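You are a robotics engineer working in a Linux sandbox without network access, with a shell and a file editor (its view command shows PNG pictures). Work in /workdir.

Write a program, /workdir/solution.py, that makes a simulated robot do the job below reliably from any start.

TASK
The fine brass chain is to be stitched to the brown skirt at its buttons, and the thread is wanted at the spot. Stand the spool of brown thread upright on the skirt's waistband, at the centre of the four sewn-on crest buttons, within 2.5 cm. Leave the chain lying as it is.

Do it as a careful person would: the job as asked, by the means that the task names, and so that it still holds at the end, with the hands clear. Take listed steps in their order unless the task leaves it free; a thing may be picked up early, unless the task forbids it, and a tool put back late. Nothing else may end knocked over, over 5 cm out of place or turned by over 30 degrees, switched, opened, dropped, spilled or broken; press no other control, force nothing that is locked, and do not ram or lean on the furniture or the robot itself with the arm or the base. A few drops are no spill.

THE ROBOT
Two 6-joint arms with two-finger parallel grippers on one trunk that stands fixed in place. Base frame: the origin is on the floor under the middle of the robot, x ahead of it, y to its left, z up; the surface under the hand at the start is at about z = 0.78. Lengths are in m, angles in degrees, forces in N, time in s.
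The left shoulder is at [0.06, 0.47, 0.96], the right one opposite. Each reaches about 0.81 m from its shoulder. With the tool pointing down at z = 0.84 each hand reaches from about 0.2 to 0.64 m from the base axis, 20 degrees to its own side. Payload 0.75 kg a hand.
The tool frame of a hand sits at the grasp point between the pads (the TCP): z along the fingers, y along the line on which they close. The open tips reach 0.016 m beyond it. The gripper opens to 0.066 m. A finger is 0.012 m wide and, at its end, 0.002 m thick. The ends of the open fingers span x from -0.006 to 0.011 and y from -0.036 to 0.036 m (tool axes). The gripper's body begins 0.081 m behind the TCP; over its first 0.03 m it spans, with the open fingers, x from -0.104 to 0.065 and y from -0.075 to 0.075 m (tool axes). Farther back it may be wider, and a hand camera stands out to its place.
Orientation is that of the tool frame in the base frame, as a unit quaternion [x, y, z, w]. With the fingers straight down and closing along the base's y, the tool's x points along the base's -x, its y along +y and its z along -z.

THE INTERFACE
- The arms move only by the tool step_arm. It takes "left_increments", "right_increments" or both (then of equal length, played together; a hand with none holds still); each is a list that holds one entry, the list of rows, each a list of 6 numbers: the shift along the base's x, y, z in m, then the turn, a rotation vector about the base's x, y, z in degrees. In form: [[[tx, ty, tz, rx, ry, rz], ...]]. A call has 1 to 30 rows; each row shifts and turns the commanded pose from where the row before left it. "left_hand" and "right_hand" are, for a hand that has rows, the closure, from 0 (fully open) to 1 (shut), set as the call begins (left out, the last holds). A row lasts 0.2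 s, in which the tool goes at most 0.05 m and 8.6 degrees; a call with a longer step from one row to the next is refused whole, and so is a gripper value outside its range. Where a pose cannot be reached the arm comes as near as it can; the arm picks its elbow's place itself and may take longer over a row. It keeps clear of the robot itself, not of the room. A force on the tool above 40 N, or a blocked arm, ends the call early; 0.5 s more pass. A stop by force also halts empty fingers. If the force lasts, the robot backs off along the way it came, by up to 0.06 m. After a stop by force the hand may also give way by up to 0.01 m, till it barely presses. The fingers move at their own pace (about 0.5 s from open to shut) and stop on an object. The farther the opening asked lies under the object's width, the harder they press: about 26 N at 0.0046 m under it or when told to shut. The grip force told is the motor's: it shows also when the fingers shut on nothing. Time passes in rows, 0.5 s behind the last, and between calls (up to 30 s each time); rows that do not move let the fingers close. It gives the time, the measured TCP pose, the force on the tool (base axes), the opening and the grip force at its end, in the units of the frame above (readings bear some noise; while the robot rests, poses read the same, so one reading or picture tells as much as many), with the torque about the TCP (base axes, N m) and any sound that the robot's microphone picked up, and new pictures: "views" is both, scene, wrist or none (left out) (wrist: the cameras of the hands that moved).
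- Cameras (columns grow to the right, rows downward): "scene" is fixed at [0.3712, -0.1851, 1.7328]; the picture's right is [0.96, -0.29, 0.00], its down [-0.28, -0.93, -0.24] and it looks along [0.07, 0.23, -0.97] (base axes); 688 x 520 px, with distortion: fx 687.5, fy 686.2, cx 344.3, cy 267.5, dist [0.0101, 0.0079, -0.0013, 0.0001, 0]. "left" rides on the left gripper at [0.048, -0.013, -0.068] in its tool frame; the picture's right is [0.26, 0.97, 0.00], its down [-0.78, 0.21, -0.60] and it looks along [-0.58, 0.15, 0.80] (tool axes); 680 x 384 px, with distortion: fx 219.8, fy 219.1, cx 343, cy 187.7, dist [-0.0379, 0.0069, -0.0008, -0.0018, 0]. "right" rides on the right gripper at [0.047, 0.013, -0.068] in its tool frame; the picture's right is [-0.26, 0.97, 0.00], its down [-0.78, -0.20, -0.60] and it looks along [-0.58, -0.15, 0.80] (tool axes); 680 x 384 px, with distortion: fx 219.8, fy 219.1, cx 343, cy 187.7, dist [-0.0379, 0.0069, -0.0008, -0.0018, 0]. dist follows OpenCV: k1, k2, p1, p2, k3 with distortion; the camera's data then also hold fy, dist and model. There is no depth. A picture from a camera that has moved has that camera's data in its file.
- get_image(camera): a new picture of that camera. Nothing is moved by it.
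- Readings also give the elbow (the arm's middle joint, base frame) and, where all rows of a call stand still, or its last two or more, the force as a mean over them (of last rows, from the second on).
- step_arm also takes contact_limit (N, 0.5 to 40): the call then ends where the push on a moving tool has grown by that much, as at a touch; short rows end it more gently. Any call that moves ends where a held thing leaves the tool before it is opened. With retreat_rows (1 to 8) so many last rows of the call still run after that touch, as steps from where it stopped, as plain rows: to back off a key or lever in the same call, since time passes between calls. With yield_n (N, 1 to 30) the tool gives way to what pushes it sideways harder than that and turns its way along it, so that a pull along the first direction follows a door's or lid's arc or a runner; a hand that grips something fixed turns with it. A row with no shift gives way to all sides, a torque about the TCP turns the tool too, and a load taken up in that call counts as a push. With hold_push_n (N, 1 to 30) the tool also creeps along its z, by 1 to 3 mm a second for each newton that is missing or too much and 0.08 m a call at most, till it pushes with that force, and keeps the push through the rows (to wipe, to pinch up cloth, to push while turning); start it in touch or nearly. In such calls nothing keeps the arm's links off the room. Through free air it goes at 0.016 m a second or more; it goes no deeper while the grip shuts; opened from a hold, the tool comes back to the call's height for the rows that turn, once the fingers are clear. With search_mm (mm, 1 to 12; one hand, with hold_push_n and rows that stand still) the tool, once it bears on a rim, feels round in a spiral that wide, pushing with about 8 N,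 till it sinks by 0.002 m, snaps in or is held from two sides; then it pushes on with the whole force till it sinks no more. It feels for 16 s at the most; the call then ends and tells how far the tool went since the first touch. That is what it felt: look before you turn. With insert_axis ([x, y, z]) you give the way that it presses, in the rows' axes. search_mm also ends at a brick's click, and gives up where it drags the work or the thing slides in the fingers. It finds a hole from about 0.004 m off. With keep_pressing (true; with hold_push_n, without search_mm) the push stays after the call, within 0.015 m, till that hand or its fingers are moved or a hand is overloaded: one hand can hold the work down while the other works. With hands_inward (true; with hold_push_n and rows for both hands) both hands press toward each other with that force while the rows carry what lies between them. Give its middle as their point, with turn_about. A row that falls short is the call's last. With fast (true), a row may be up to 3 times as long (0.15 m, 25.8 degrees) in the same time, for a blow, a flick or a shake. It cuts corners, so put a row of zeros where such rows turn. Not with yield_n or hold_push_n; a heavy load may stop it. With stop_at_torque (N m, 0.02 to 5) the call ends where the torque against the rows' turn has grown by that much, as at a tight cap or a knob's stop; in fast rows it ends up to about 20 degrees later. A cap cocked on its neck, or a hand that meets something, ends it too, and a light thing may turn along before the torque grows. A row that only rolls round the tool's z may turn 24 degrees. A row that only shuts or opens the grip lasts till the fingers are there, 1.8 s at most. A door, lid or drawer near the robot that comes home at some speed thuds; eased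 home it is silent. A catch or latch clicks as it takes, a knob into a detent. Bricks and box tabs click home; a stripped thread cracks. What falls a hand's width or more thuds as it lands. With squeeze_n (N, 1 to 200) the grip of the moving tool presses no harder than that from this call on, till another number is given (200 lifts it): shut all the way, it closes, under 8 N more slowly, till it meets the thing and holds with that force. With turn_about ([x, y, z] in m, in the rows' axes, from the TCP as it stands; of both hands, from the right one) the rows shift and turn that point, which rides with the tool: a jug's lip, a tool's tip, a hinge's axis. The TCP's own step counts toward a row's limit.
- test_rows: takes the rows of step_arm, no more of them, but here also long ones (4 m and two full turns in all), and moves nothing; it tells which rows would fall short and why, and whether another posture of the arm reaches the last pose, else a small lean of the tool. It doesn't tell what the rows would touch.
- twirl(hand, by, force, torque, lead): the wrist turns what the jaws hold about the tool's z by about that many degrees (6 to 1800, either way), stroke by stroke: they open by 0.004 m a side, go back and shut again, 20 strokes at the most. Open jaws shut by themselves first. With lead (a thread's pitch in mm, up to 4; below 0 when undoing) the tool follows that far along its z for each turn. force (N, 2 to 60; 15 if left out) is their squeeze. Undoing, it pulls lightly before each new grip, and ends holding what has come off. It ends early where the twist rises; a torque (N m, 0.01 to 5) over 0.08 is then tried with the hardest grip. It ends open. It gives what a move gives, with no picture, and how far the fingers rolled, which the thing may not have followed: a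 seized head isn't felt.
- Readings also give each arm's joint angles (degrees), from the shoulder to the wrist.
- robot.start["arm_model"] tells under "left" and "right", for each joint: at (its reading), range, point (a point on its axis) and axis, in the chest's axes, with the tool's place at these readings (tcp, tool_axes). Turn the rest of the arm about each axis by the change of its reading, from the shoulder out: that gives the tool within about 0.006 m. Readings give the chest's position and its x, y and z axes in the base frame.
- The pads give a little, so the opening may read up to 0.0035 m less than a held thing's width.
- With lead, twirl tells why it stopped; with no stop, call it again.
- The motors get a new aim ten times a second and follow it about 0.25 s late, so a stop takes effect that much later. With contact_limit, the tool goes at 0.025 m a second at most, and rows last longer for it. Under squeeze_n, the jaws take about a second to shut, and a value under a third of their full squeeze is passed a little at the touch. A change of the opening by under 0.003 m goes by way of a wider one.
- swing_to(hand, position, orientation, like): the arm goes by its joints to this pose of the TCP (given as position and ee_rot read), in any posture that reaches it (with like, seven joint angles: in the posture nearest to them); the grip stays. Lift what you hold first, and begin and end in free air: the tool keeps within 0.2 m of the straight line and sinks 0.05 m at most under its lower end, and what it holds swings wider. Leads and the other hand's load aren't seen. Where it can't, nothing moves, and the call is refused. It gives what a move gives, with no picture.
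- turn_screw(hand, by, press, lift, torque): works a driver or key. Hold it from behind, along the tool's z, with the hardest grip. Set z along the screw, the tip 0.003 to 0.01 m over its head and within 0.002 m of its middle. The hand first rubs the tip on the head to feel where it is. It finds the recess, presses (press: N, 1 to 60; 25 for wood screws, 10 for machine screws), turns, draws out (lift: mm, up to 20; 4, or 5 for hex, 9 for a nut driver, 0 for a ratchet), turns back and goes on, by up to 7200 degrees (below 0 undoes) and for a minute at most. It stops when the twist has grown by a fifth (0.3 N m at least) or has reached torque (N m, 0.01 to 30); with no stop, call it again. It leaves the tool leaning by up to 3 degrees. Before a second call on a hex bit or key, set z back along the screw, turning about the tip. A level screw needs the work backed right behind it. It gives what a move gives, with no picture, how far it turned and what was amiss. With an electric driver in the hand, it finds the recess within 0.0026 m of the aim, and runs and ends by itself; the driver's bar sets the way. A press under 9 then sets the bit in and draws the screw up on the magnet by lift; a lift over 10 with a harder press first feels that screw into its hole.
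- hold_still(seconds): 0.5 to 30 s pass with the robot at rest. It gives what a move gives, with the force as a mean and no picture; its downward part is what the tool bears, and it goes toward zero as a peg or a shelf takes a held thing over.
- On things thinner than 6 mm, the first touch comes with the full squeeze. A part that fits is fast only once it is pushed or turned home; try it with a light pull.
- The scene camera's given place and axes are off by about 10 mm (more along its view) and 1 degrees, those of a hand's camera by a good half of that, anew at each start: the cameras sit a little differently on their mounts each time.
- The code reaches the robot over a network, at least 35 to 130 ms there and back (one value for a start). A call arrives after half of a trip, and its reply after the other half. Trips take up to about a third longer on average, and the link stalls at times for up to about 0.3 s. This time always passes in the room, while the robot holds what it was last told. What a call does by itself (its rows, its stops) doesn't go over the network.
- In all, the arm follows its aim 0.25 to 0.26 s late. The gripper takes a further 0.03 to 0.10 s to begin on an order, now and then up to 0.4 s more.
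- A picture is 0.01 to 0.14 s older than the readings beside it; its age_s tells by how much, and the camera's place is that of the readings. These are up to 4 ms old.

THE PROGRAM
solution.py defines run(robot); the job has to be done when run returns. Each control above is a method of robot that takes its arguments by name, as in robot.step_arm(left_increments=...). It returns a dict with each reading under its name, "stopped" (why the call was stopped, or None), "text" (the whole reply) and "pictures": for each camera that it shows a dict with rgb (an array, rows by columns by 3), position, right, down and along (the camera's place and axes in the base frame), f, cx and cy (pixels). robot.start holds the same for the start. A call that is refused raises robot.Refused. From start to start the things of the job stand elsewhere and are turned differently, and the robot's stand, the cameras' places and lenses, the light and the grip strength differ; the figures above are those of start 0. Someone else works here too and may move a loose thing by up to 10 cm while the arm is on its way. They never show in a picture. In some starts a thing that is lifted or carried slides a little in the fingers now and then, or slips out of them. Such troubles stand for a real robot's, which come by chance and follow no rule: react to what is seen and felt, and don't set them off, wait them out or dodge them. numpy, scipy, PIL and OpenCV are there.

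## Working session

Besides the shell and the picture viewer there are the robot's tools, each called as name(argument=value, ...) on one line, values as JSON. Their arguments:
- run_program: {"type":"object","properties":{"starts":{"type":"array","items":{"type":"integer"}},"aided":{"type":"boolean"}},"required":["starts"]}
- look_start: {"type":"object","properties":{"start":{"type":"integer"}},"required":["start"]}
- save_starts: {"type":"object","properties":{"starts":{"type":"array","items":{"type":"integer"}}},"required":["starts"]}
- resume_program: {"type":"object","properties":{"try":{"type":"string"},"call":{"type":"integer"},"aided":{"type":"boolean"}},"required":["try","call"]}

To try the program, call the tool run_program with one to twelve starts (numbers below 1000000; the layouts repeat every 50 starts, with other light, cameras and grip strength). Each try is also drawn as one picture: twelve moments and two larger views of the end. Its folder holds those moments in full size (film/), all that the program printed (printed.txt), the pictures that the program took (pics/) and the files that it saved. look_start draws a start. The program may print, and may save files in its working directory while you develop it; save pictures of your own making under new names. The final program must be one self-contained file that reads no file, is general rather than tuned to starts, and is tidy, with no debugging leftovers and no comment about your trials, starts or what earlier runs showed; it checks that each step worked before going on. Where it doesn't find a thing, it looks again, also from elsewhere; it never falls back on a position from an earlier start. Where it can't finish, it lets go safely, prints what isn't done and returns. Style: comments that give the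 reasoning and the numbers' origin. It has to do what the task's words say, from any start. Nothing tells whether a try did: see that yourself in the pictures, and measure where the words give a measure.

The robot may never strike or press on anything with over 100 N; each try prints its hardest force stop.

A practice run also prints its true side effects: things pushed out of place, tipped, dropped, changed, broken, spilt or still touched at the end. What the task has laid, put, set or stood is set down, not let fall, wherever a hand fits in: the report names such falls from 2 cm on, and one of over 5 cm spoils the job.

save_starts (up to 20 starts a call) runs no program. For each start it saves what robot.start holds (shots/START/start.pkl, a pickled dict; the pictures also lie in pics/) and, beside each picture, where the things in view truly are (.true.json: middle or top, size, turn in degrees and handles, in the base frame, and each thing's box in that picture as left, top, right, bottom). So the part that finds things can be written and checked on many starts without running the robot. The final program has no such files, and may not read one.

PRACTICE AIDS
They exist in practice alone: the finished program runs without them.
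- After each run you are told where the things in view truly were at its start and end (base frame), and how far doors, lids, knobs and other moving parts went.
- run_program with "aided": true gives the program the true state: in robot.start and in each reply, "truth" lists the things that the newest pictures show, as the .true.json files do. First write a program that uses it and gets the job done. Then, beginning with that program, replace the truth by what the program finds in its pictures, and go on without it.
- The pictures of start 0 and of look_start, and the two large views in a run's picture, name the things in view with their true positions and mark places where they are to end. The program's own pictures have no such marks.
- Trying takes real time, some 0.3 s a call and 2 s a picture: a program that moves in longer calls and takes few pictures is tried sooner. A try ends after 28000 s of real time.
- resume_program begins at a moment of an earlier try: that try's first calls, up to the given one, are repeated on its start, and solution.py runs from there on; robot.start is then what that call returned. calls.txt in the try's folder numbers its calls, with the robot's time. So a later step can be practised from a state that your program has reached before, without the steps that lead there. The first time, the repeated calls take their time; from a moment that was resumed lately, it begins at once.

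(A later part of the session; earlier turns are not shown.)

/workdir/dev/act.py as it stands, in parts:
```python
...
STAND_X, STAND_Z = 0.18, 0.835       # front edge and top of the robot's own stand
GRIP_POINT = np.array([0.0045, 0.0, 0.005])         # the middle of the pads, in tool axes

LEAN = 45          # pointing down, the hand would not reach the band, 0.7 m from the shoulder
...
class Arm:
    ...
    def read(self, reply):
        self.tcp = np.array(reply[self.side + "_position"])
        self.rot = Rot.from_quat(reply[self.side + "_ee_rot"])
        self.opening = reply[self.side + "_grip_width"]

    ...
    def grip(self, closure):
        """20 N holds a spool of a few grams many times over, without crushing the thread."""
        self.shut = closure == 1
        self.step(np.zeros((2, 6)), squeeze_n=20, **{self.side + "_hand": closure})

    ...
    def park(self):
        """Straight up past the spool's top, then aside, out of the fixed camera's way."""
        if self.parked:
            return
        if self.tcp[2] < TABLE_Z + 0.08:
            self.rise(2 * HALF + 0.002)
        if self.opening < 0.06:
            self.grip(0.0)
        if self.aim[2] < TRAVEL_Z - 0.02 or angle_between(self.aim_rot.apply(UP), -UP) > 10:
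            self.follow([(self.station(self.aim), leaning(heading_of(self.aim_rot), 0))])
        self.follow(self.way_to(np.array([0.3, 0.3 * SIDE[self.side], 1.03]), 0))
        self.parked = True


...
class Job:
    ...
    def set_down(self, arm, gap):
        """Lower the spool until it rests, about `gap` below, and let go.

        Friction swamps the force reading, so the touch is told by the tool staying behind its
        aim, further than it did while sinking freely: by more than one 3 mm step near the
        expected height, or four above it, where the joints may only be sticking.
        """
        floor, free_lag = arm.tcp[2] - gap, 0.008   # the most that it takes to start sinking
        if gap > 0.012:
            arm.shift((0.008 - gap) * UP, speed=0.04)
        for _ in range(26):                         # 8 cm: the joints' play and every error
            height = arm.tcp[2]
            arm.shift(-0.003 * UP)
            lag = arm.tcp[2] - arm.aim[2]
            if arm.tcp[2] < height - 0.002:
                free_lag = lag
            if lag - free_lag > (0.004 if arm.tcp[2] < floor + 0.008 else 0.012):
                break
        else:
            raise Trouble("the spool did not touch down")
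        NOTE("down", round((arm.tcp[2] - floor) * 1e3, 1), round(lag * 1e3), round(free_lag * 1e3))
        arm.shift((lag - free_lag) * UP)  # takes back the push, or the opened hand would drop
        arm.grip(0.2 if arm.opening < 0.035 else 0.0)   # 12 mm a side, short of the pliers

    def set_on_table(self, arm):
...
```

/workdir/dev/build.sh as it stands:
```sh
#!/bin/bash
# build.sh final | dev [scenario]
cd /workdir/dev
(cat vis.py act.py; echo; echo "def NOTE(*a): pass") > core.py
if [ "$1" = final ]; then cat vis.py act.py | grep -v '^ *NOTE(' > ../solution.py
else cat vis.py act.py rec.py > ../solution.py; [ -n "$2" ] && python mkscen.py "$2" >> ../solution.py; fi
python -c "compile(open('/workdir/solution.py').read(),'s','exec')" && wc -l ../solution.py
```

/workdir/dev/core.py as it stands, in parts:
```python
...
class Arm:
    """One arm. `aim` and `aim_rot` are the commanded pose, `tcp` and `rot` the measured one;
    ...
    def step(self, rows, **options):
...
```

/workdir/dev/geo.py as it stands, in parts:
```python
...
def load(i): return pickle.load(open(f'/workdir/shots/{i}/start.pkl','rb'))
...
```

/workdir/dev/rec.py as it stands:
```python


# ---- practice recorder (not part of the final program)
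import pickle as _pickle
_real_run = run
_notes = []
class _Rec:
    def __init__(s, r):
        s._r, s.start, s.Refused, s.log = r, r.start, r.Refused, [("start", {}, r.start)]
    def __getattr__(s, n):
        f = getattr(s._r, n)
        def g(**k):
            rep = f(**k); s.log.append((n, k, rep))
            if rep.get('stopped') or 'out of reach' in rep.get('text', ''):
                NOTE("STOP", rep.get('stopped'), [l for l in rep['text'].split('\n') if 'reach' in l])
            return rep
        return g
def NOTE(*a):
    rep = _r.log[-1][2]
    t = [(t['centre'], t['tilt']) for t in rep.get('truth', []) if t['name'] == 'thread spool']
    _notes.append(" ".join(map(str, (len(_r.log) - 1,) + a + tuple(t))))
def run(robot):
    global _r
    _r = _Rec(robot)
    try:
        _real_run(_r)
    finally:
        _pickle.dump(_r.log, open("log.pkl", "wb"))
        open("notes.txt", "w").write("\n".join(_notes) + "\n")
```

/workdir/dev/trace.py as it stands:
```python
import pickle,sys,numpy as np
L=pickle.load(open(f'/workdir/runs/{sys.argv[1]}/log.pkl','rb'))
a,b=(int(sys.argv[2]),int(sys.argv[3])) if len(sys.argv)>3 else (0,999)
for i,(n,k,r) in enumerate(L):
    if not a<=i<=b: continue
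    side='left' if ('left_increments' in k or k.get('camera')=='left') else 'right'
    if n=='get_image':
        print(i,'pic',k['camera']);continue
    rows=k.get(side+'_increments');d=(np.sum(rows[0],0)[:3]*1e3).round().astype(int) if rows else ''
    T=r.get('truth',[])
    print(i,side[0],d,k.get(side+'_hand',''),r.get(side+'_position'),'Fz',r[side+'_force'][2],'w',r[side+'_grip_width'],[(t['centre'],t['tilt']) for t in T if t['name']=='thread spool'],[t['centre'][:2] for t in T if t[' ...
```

View /workdir/dev/z.png

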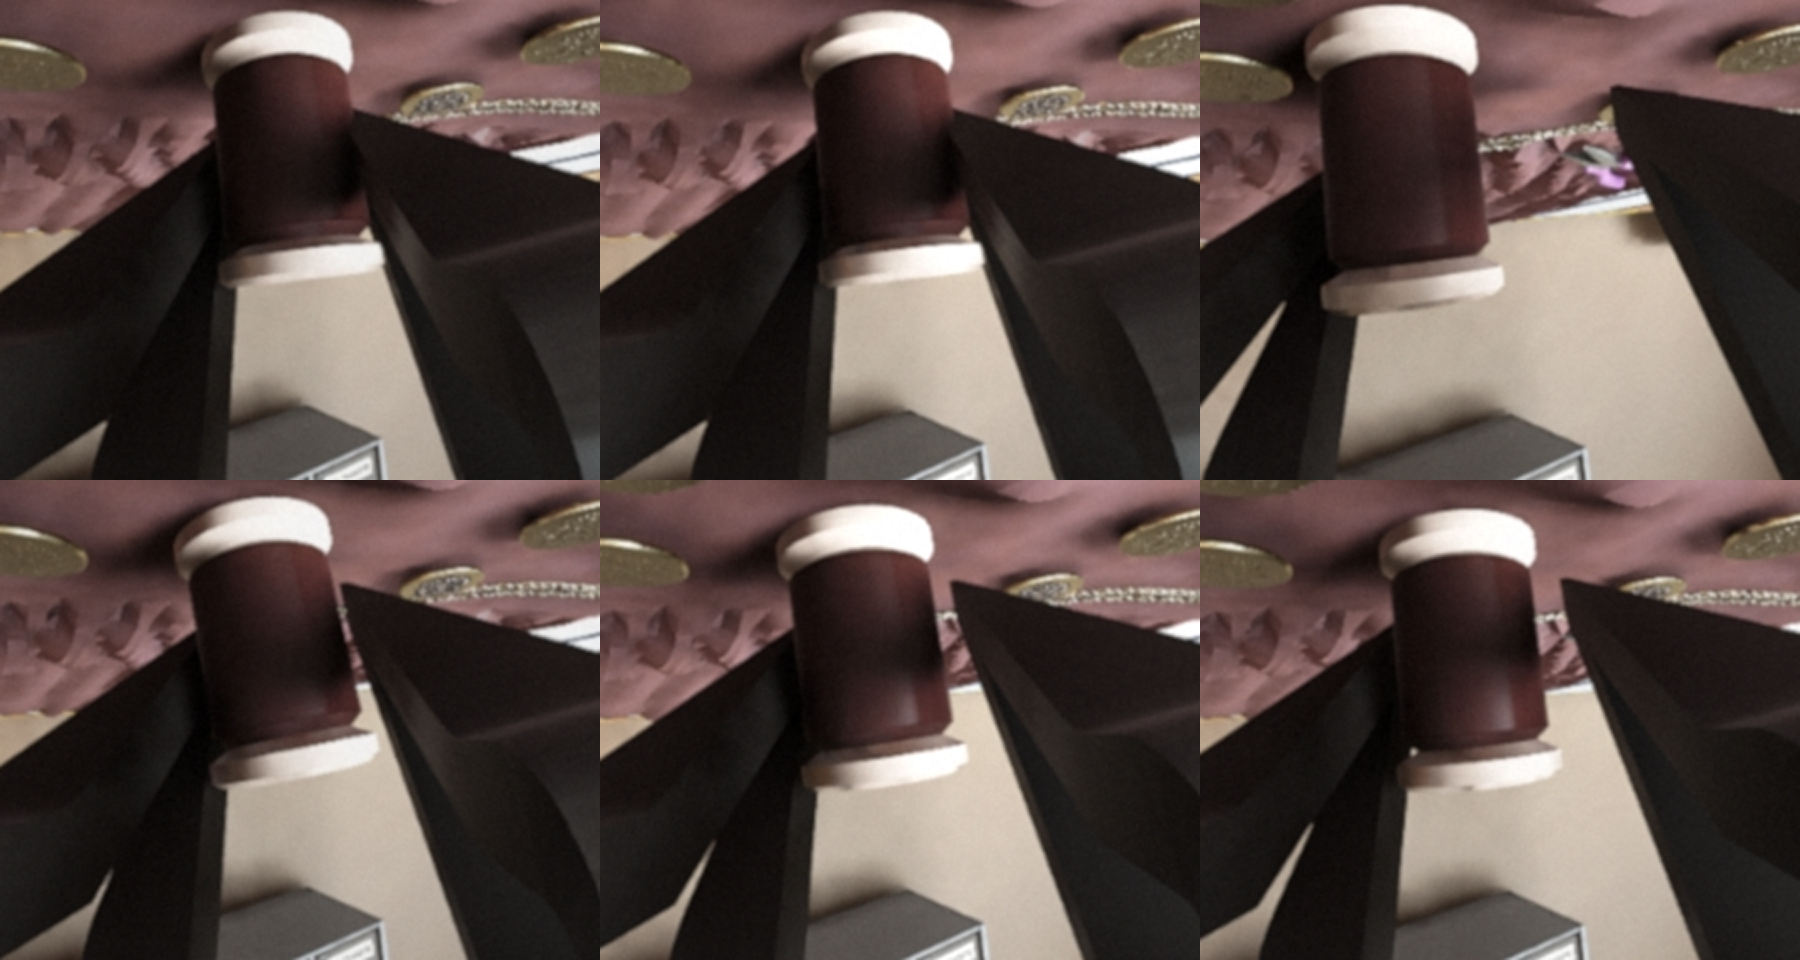

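```bash
cd /workdir/dev; cp core.py ../solution.py; cat >> ../solution.py <<'E'

def run(robot):
    arm=Arm(robot,'right')
    def show(tag,r):
        t=[t for t in r['truth'] if t['name']=='thread spool']
        print(tag,arm.tcp,arm.opening,r['right_force'],[(x['centre'],x['tilt']) for x in t])
    show('0',arm.step(np.zeros((1,6)),views='wrist'))
    for k in range(2):
        show('up',arm.step([[0,0,0.005,0,0,0]],views='wrist'))
    show('open1',arm.step(np.zeros((2,6)),right_hand=1-(arm.opening+0.008)/0.066,views='wrist'))
    show('open',arm.step(np.zeros((2,6)),right_hand=0.2,views='wrist'))
E
```

```text
(no output)
```

resume_program(try="018_start57", call=43, aided=true)

```text
start 57: the program ran to its end; ended at 74 s after 5 calls; force stops 0; side effects: none; picture: runs/021_start57/film.png
truly, at the start (base frame, m): thread spool middle [0.392, 0.01, 0.801], turned -137.0 degrees; gathered skirt middle [0.742, -0.105, 0.786], its own corners [[0.598, 0.048, 0.789], [0.614, -0.261, 0.789], [0.997, -0.377, 0.783], [0.99, 0.156, 0.783]], 100% lying open; fine brass chain middle [0.668, -0.038, 0.788]; spare crest button middle [0.515, 0.26, 0.785], turned 40.0 degrees; spare crest button middle [0.53, 0.3, 0.785], turned -70.0 degrees; sewn crest button middle [0.627, -0.155, 0.787], turned -93.0 degrees; sewn crest button middle [0.62, -0.061, 0.786], turned -89.0 degrees; sewn crest button middle [0.661, -0.154, 0.786], turned -97.0 degrees; spare crest button middle [0.585, 0.31, 0.785], turned -150.0 degrees; sewn crest button middle [0.655, -0.059, 0.786], turned -58.0 degrees; chain-nose pliers grip middle [0.714, -0.221, 0.788], turned to 20.8 degrees (shut 21.0, open 0.0); chain-nose pliers middle [0.73, -0.205, 0.787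], turned 135.0 degrees; large cog charm middle [0.585, -0.485, 0.783], turned -90.0 degrees
truly, at the end (base frame, m): thread spool middle [0.652, -0.123, 0.805], turned -163.0 degrees; gathered skirt middle [0.742, -0.105, 0.786], its own corners [[0.598, 0.048, 0.789], [0.614, -0.261, 0.789], [0.997, -0.377, 0.783], [0.99, 0.156, 0.783]], 100% lying open; fine brass chain middle [0.668, -0.038, 0.788]; sewn crest button middle [0.661, -0.154, 0.786], turned -97.0 degrees; sewn crest button middle [0.627, -0.155, 0.787], turned -93.0 degrees; sewn crest button middle [0.655, -0.059, 0.786], turned -58.0 degrees; sewn crest button middle [0.62, -0.06, 0.786], turned -89.0 degrees; chain-nose pliers grip middle [0.714, -0.221, 0.788], turned to 20.8 degrees (shut 21.0, open 0.0); chain-nose pliers middle [0.73, -0.205, 0.787], turned 135.0 degrees; gridded craft mat middle [0.785, -0.1, 0.781], turned -90.0 degrees; chain-nose pliers middle [0.714, 0.014, 0.788], turned -103.0 degrees; chain-nose pliers grip middle [0.735, 0.011, 0.788], turned to 17.0 degrees (shut 17.0, open 0.0); spare crest button middle [0.515, 0.26, 0.785], turned 40.0 degrees; spare crest button middle [0.53, 0.3, 0.785], turned -70.0 degrees; white dish middle [0.54, 0.46, 0.79], turned -90.0 degrees; spare crest button middle [0.585, 0.31, 0.785], turned -150.0 degrees
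truly, parts that move: chain-nose pliers grip turns from 21 (shut) to 0 (open) degrees: 20.8 at the start, 20.8 to 20.8 on the way, 20.8 at the end; chain-nose pliers grip turns from 21 (shut) to 0 (open) degrees: 20.8 at the start, 20.8 to 20.8 on the way, 20.8 at the end; chain-nose pliers grip turns from 17 (shut) to 0 (open) degrees: 17 at the start, 17 to 17 on the way, 17 at the end
0 [ 0.6616 -0.124   0.8076] 0.0217 [-3.1, -2.2, 3.7] [([0.65, -0.112, 0.805], 5)]
up [ 0.6615 -0.1245  0.8075] 0.0217 [-3.0, -0.8, 1.9] [([0.65, -0.112, 0.805], 5)]
up [ 0.6607 -0.1246  0.8074] 0.0217 [-2.4, -1.5, 0.2] [([0.649, -0.113, 0.805], 5)]
open1 [ 0.6599 -0.125   0.8064] 0.0296 [3.5, 1.3, -2.8] [([0.649, -0.121, 0.807], 9)]
open [ 0.6593 -0.1242  0.806 ] 0.0526 [5.1, 3.0, -1.4] [([0.652, -0.123, 0.805], 0)]
```

```bash
cd /workdir/dev; python trace.py 018_start57 34 46 | cut -c1-170; cp core.py ../solution.py; cat >> ../solution.py <<'E'

def run(robot):
    arm=Arm(robot,'right')
    def show(tag,r):
        t=[t for t in r['truth'] if t['name']=='thread spool']
        print(tag,arm.tcp,arm.opening,r['right_force'],[(x['centre'],x['tilt']) for x in t])
    show('0',arm.step(np.zeros((1,6)),views='wrist'))
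    z=arm.tcp[2]
    for k in range(14):
        show('up',arm.step([[0,0,0.003,0,0,0]],views='wrist'))
        if arm.tcp[2]>z+0.001: break
    show('open',arm.step(np.zeros((2,6)),right_hand=0.2,views='wrist'))
E
```

```text
34 r [0 0 0]  [0.6575, -0.1173, 0.8294] Fz 2.2 w 0.0217 [([0.646, -0.105, 0.827], 6)] [[0.742, -0.105]] 
35 r [ 1 -4 -8]  [0.6602, -0.121, 0.827] Fz 5.4 w 0.0217 [([0.649, -0.109, 0.824], 7)] [[0.742, -0.105]] 
36 r [0 0 0]  [0.6602, -0.1212, 0.8267] Fz 4.4 w 0.0217 [([0.649, -0.109, 0.824], 7)] [[0.742, -0.105]] 
37 r [  0   0 -11]  [0.6602, -0.1214, 0.8146] Fz 5.2 w 0.0217 [([0.649, -0.109, 0.812], 6)] [[0.742, -0.105]] 
38 r [ 0  0 -3]  [0.6597, -0.1222, 0.8123] Fz 5.5 w 0.0217 [([0.649, -0.11, 0.81], 7)] [[0.742, -0.105]] 
39 r [ 0  0 -3]  [0.6595, -0.1222, 0.8102] Fz 4.1 w 0.0217 [([0.648, -0.11, 0.807], 7)] [[0.742, -0.105]] 
40 r [ 0  0 -3]  [0.6587, -0.1223, 0.8081] Fz 8.0 w 0.0217 [([0.648, -0.11, 0.805], 6)] [[0.742, -0.105]] 
41 r [ 0  0 -3]  [0.6596, -0.122, 0.8076] Fz 5.7 w 0.0217 [([0.648, -0.11, 0.805], 6)] [[0.742, -0.105]] 
42 r [ 0  0 -3]  [0.6613, -0.1229, 0.808] Fz 10.2 w 0.0217 [([0.649, -0.111, 0.805], 5)] [[0.742, -0.105]] 
43 r [0 0 6]  [0.6618, -0.124, 0.8078] Fz 3.3 w 0.0217 [([0.65, -0.112, 0.805], 5)] [[0.742, -0.105]] 
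44 r [0 0 0] 0.2 [0.6612, -0.1243, 0.8058] Fz 4.4 w 0.0526 [([0.65, -0.122, 0.805], 0)] [[0.742, -0.105]] 
45 r [ 0  0 45]  [0.6547, -0.1261, 0.8171] Fz -7.6 w 0.0526 [([0.65, -0.122, 0.805], 0)] [[0.742, -0.105]] 
46 r [ 0  0 33]  [0.6557, -0.1252, 0.8493] Fz -8.1 w 0.0526 [([0.65, -0.122, 0.805], 0)] [[0.742, -0.105]] 
```

resume_program(try="018_start57", call=43, aided=true)

```text
start 57: the program ran to its end; ended at 80 s after 13 calls; force stops 0; side effects: none; picture: runs/022_start57/film.png
truly, at the start (base frame, m): thread spool middle [0.392, 0.01, 0.801], turned -137.0 degrees; gathered skirt middle [0.742, -0.105, 0.786], its own corners [[0.598, 0.048, 0.789], [0.614, -0.261, 0.789], [0.997, -0.377, 0.783], [0.99, 0.156, 0.783]], 100% lying open; fine brass chain middle [0.668, -0.038, 0.788]; spare crest button middle [0.515, 0.26, 0.785], turned 40.0 degrees; spare crest button middle [0.53, 0.3, 0.785], turned -70.0 degrees; sewn crest button middle [0.627, -0.155, 0.787], turned -93.0 degrees; sewn crest button middle [0.62, -0.061, 0.786], turned -89.0 degrees; sewn crest button middle [0.661, -0.154, 0.786], turned -97.0 degrees; spare crest button middle [0.585, 0.31, 0.785], turned -150.0 degrees; sewn crest button middle [0.655, -0.059, 0.786], turned -58.0 degrees; chain-nose pliers grip middle [0.714, -0.221, 0.788], turned to 20.8 degrees (shut 21.0, open 0.0); chain-nose pliers middle [0.73, -0.205, 0.787], turned 135.0 degrees; large cog charm middle [0.585, -0.485, 0.783], turned -90.0 degrees
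truly, at the end (base frame, m): thread spool middle [0.645, -0.115, 0.806], turned -180.0 degrees; gathered skirt middle [0.742, -0.105, 0.786], its own corners [[0.598, 0.048, 0.789], [0.614, -0.261, 0.789], [0.997, -0.377, 0.783], [0.99, 0.156, 0.783]], 100% lying open; fine brass chain middle [0.668, -0.038, 0.788]; sewn crest button middle [0.661, -0.154, 0.786], turned -97.0 degrees; sewn crest button middle [0.627, -0.155, 0.787], turned -93.0 degrees; sewn crest button middle [0.655, -0.059, 0.786], turned -58.0 degrees; sewn crest button middle [0.62, -0.06, 0.786], turned -89.0 degrees; chain-nose pliers grip middle [0.714, -0.221, 0.788], turned to 20.8 degrees (shut 21.0, open 0.0); chain-nose pliers middle [0.73, -0.205, 0.787], turned 135.0 degrees; gridded craft mat middle [0.785, -0.1, 0.781], turned -90.0 degrees; chain-nose pliers middle [0.714, 0.014, 0.788], turned -103.0 degrees; chain-nose pliers grip middle [0.735, 0.011, 0.788], turned to 17.0 degrees (shut 17.0, open 0.0); spare crest button middle [0.515, 0.26, 0.785], turned 40.0 degrees; spare crest button middle [0.53, 0.3, 0.785], turned -70.0 degrees; large cog charm middle [0.585, -0.485, 0.783], turned -90.0 degrees; white dish middle [0.54, 0.46, 0.79], turned -90.0 degrees
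truly, parts that move: chain-nose pliers grip turns from 21 (shut) to 0 (open) degrees: 20.8 at the start, 20.8 to 20.8 on the way, 20.8 at the end; chain-nose pliers grip turns from 21 (shut) to 0 (open) degrees: 20.8 at the start, 20.8 to 20.8 on the way, 20.8 at the end; chain-nose pliers grip turns from 17 (shut) to 0 (open) degrees: 17 at the start, 17 to 17 on the way, 17 at the end
0 [ 0.6616 -0.124   0.8076] 0.0217 [-3.1, -2.2, 3.7] [([0.65, -0.112, 0.805], 5)]
up [ 0.6616 -0.1244  0.8073] 0.0217 [-4.8, -3.1, 1.6] [([0.65, -0.112, 0.805], 5)]
up [ 0.6613 -0.1243  0.8075] 0.0217 [3.7, 1.8, 0.9] [([0.65, -0.112, 0.805], 5)]
up [ 0.6609 -0.1246  0.8074] 0.0217 [10.1, 4.7, -2.7] [([0.649, -0.112, 0.805], 5)]
up [ 0.6606 -0.1253  0.8075] 0.0217 [6.6, 2.4, -2.0] [([0.649, -0.113, 0.805], 5)]
up [ 0.6594 -0.1255  0.8082] 0.0217 [11.9, 5.4, -4.0] [([0.648, -0.114, 0.806], 4)]
up [ 0.6589 -0.1259  0.8075] 0.0217 [13.4, 6.0, -4.6] [([0.647, -0.114, 0.805], 4)]
up [ 0.6585 -0.1262  0.8078] 0.0217 [7.2, 3.7, -4.8] [([0.647, -0.114, 0.805], 4)]
up [ 0.6576 -0.1266  0.8086] 0.0217 [6.8, 3.3, -4.3] [([0.646, -0.115, 0.806], 3)]
up [ 0.6571 -0.1269  0.8079] 0.0217 [5.5, 2.4, -5.6] [([0.646, -0.115, 0.806], 3)]
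up [ 0.6561 -0.127   0.8075] 0.0217 [-2.6, -1.8, -5.7] [([0.645, -0.115, 0.805], 3)]
up [ 0.6558 -0.1271  0.8088] 0.0217 [4.6, 1.3, -6.8] [([0.644, -0.115, 0.806], 3)]
open [ 0.655  -0.127   0.8088] 0.0526 [0.6, 0.0, -6.4] [([0.645, -0.115, 0.806], 1)]
```

```bash
cd /workdir/dev; python trace.py 016_start51 | grep -n " 0.2 " | cut -c1-170; cp core.py ../solution.py; cat >> ../solution.py <<'E'

def run(robot):
    arm=Arm(robot,'right')
    def show(tag,r):
        t=[t for t in r['truth'] if t['name']=='thread spool']
        print(tag,arm.tcp,arm.opening,r['right_force'],[(x['centre'],x['tilt']) for x in t])
    show('0',arm.step(np.zeros((1,6)),views='wrist'))
    w=arm.opening
    for d in (0.004,0.008,0.012,0.03):
        show('open',arm.step(np.zeros((2,6)),right_hand=1-(w+d)/0.066,views='wrist'))
E
cat ../runs/016_start51/calls.txt | tail -22
```

```text
43 76.1 s step_arm
44 76.8 s step_arm
45 77.6 s step_arm
46 78.4 s step_arm
47 79.1 s step_arm
48 79.9 s step_arm
49 81.0 s step_arm
50 82.4 s step_arm
51 83.6 s step_arm
52 84.7 s step_arm
53 86.1 s step_arm
54 86.9 s step_arm
55 87.8 s step_arm
56 90.4 s step_arm
57 92.2 s step_arm
58 92.2 s get_image
59 95.6 s step_arm
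60 96.4 s step_arm
61 102.3 s step_arm
62 104.9 s step_arm
63 105.6 s step_arm
64 112.5 s step_armTraceback (most recent call last):
  File "/workdir/dev/trace.py", line 11, in <module>
    print(i,side[0],d,k.get(side+'_hand',''),r.get(side+'_position'),'Fz',r[side+'_force'][2],'w',r[side+'_grip_width'],[(t['centre'],t['tilt']) for t in T if t['name']=='thread spool'],[t['centre'][:2] for t in T if t['name']=='gathered skirt'],r['stopped'] or '')
                                                                          ~^^^^^^^^^^^^^^^
KeyError: 'right_force'
```

resume_program(try="018_start57", call=43, aided=true)

```text
start 57: the program ran to its end; ended at 74 s after 5 calls; force stops 0; side effects: none; picture: runs/023_start57/film.png
truly, at the start (base frame, m): thread spool middle [0.392, 0.01, 0.801], turned -137.0 degrees; gathered skirt middle [0.742, -0.105, 0.786], its own corners [[0.598, 0.048, 0.789], [0.614, -0.261, 0.789], [0.997, -0.377, 0.783], [0.99, 0.156, 0.783]], 100% lying open; fine brass chain middle [0.668, -0.038, 0.788]; spare crest button middle [0.515, 0.26, 0.785], turned 40.0 degrees; spare crest button middle [0.53, 0.3, 0.785], turned -70.0 degrees; sewn crest button middle [0.627, -0.155, 0.787], turned -93.0 degrees; sewn crest button middle [0.62, -0.061, 0.786], turned -89.0 degrees; sewn crest button middle [0.661, -0.154, 0.786], turned -97.0 degrees; spare crest button middle [0.585, 0.31, 0.785], turned -150.0 degrees; sewn crest button middle [0.655, -0.059, 0.786], turned -58.0 degrees; chain-nose pliers grip middle [0.714, -0.221, 0.788], turned to 20.8 degrees (shut 21.0, open 0.0); chain-nose pliers middle [0.73, -0.205, 0.787], turned 135.0 degrees; large cog charm middle [0.585, -0.485, 0.783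], turned -90.0 degrees
truly, at the end (base frame, m): thread spool middle [0.651, -0.117, 0.805], turned -177.0 degrees; gathered skirt middle [0.742, -0.105, 0.786], its own corners [[0.598, 0.048, 0.789], [0.614, -0.261, 0.789], [0.997, -0.377, 0.783], [0.99, 0.156, 0.783]], 100% lying open; fine brass chain middle [0.668, -0.038, 0.788]; sewn crest button middle [0.661, -0.154, 0.786], turned -97.0 degrees; sewn crest button middle [0.627, -0.155, 0.787], turned -93.0 degrees; sewn crest button middle [0.655, -0.059, 0.786], turned -58.0 degrees; sewn crest button middle [0.62, -0.061, 0.786], turned -89.0 degrees; chain-nose pliers grip middle [0.714, -0.221, 0.788], turned to 20.8 degrees (shut 21.0, open 0.0); chain-nose pliers middle [0.73, -0.205, 0.787], turned 135.0 degrees; gridded craft mat middle [0.785, -0.1, 0.781], turned -90.0 degrees; chain-nose pliers middle [0.714, 0.014, 0.788], turned -103.0 degrees; chain-nose pliers grip middle [0.735, 0.011, 0.788], turned to 17.0 degrees (shut 17.0, open 0.0); spare crest button middle [0.515, 0.26, 0.785], turned 40.0 degrees; spare crest button middle [0.53, 0.3, 0.785], turned -70.0 degrees; white dish middle [0.54, 0.46, 0.79], turned -90.0 degrees; spare crest button middle [0.585, 0.31, 0.785], turned -150.0 degrees
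truly, parts that move: chain-nose pliers grip turns from 21 (shut) to 0 (open) degrees: 20.8 at the start, 20.8 to 20.8 on the way, 20.8 at the end; chain-nose pliers grip turns from 21 (shut) to 0 (open) degrees: 20.8 at the start, 20.8 to 20.8 on the way, 20.8 at the end; chain-nose pliers grip turns from 17 (shut) to 0 (open) degrees: 17 at the start, 17 to 17 on the way, 17 at the end
0 [ 0.6616 -0.124   0.8076] 0.0217 [-3.1, -2.2, 3.7] [([0.65, -0.112, 0.805], 5)]
open [ 0.6613 -0.1243  0.8065] 0.0256 [-9.2, -4.2, 3.9] [([0.649, -0.116, 0.806], 5)]
open [ 0.6608 -0.1241  0.8055] 0.0296 [-6.6, -3.7, 3.8] [([0.65, -0.116, 0.806], 2)]
open [ 0.6607 -0.1249  0.805 ] 0.0336 [-6.8, -4.5, 3.5] [([0.651, -0.117, 0.805], 0)]
open [ 0.6606 -0.1247  0.8048] 0.0517 [-6.2, -2.8, 5.4] [([0.651, -0.117, 0.805], 0)]
```

```bash
cd /workdir/dev; python - <<'E'
import pickle
L=pickle.load(open('/workdir/runs/016_start51/log.pkl','rb'))
for i,(n,k,r) in enumerate(L):
    if 'right_hand' in k: print(i,k['right_hand'],[(t['centre'],t['tilt']) for t in r.get('truth',[]) if t['name']=='thread spool'],[(t['centre'],t['tilt']) for t in L[i-1][2].get('truth',[]) if t['name']=='thread spool'])
print(len(L))
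E
tail -1 ../runs/016_start51/calls.txt
```

```text
15 0.0 [([0.388, -0.119, 0.801], 0)] [([0.388, -0.119, 0.801], 0)]
29 1 [([0.39, -0.119, 0.802], 0)] [([0.388, -0.119, 0.801], 0)]
49 0.2 [([0.698, -0.168, 0.805], 1)] [([0.696, -0.162, 0.805], 2)]
52 0.0 [([0.698, -0.168, 0.805], 1)] [([0.698, -0.168, 0.805], 1)]
55 0.0 [([0.698, -0.168, 0.805], 1)] [([0.698, -0.168, 0.805], 1)]
65
64 112.5 s step_arm
```

resume_program(try="016_start51", call=48, aided=true)

```text
start 51: the program ran to its end; ended at 86 s after 5 calls; force stops 0; side effects: none; picture: runs/024_start51/film.png
truly, at the start (base frame, m): thread spool middle [0.443, -0.079, 0.801], turned -92.0 degrees; gathered skirt middle [0.792, -0.155, 0.786], its own corners [[0.648, -0.002, 0.789], [0.664, -0.311, 0.789], [1.047, -0.427, 0.783], [1.04, 0.106, 0.783]], 100% lying open; fine brass chain middle [0.718, -0.088, 0.788]; spare crest button middle [0.565, 0.21, 0.785], turned 40.0 degrees; spare crest button middle [0.58, 0.25, 0.785], turned -70.0 degrees; spare crest button middle [0.635, 0.26, 0.785], turned -150.0 degrees; sewn crest button middle [0.67, -0.111, 0.786], turned -89.0 degrees; sewn crest button middle [0.677, -0.205, 0.787], turned -93.0 degrees; sewn crest button middle [0.705, -0.109, 0.786], turned -58.0 degrees; sewn crest button middle [0.711, -0.204, 0.786], turned -97.0 degrees
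truly, at the end (base frame, m): thread spool middle [0.696, -0.165, 0.806], turned -130.0 degrees; gathered skirt middle [0.792, -0.155, 0.786], its own corners [[0.648, -0.002, 0.789], [0.664, -0.311, 0.789], [1.047, -0.427, 0.783], [1.04, 0.106, 0.783]], 100% lying open; fine brass chain middle [0.718, -0.088, 0.788]; sewn crest button middle [0.711, -0.204, 0.786], turned -97.0 degrees; sewn crest button middle [0.677, -0.205, 0.787], turned -93.0 degrees; sewn crest button middle [0.705, -0.109, 0.786], turned -58.0 degrees; sewn crest button middle [0.67, -0.11, 0.786], turned -89.0 degrees; chain-nose pliers grip middle [0.764, -0.271, 0.788], turned to 20.8 degrees (shut 21.0, open 0.0); chain-nose pliers middle [0.78, -0.255, 0.787], turned 135.0 degrees; gridded craft mat middle [0.835, -0.15, 0.781], turned -90.0 degrees; chain-nose pliers middle [0.764, -0.036, 0.788], turned -103.0 degrees; chain-nose pliers grip middle [0.785, -0.039, 0.788], turned to 17.0 degrees (shut 17.0, open 0.0); spare crest button middle [0.565, 0.21, 0.785], turned 40.0 degrees; large cog charm middle [0.635, -0.535, 0.783], turned -90.0 degrees; spare crest button middle [0.58, 0.25, 0.785], turned -70.0 degrees; large cog charm middle [0.69, -0.542, 0.783], turned -40.0 degrees
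truly, parts that move: chain-nose pliers grip turns from 21 (shut) to 0 (open) degrees: 20.8 at the start, 20.8 to 20.8 on the way, 20.8 at the end; chain-nose pliers grip turns from 17 (shut) to 0 (open) degrees: 17 at the start, 17 to 17 on the way, 17 at the end; chain-nose pliers grip turns from 21 (shut) to 0 (open) degrees: 20.8 at the start, 20.8 to 20.8 on the way, 20.8 at the end
0 [ 0.6979 -0.1641  0.8137] 0.0226 [-7.8, -3.4, 4.5] [([0.696, -0.162, 0.805], 2)]
open [ 0.6964 -0.1646  0.8113] 0.0264 [-2.3, -0.9, 4.0] [([0.695, -0.164, 0.806], 2)]
open [ 0.6959 -0.1654  0.81  ] 0.0304 [-3.2, -2.3, 4.9] [([0.695, -0.164, 0.806], 1)]
open [ 0.6959 -0.1655  0.8098] 0.0344 [-5.1, -4.2, 4.1] [([0.695, -0.164, 0.806], 1)]
open [ 0.6958 -0.1651  0.8092] 0.0524 [-12.0, -4.8, 3.6] [([0.696, -0.165, 0.806], 1)]
```

```bash
cd /workdir/dev; python - <<'E'
s=open('act.py').read()
old='''        arm.grip(0.2 if arm.opening < 0.035 else 0.0)   # 12 mm a side, short of the pliers
'''
new='''        # Pressed cloth springs back and can flick the spool, so the fingers leave it by 2 mm a
        # side at a time. They stop at 15 mm a side, short of the pliers.
        for opening in arm.opening + np.array([0.004, 0.008, 0.012, 0.03]):
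            arm.grip(max(0.0, 1 - float(opening) / FULL_OPENING))
'''
assert old in s
s=s.replace(old,new)
old='''GRIP_POINT = np.array([0.0045, 0.0, 0.005])         # the middle of the pads, in tool axes
'''
s=s.replace(old,old+'''FULL_OPENING = 0.066                 # given
''')
s=s.replace("if self.opening < 0.06:","if self.opening < FULL_OPENING - 0.003:")
open('act.py','w').write(s)
E
./build.sh dev
```

```text
1097 ../solution.py
```

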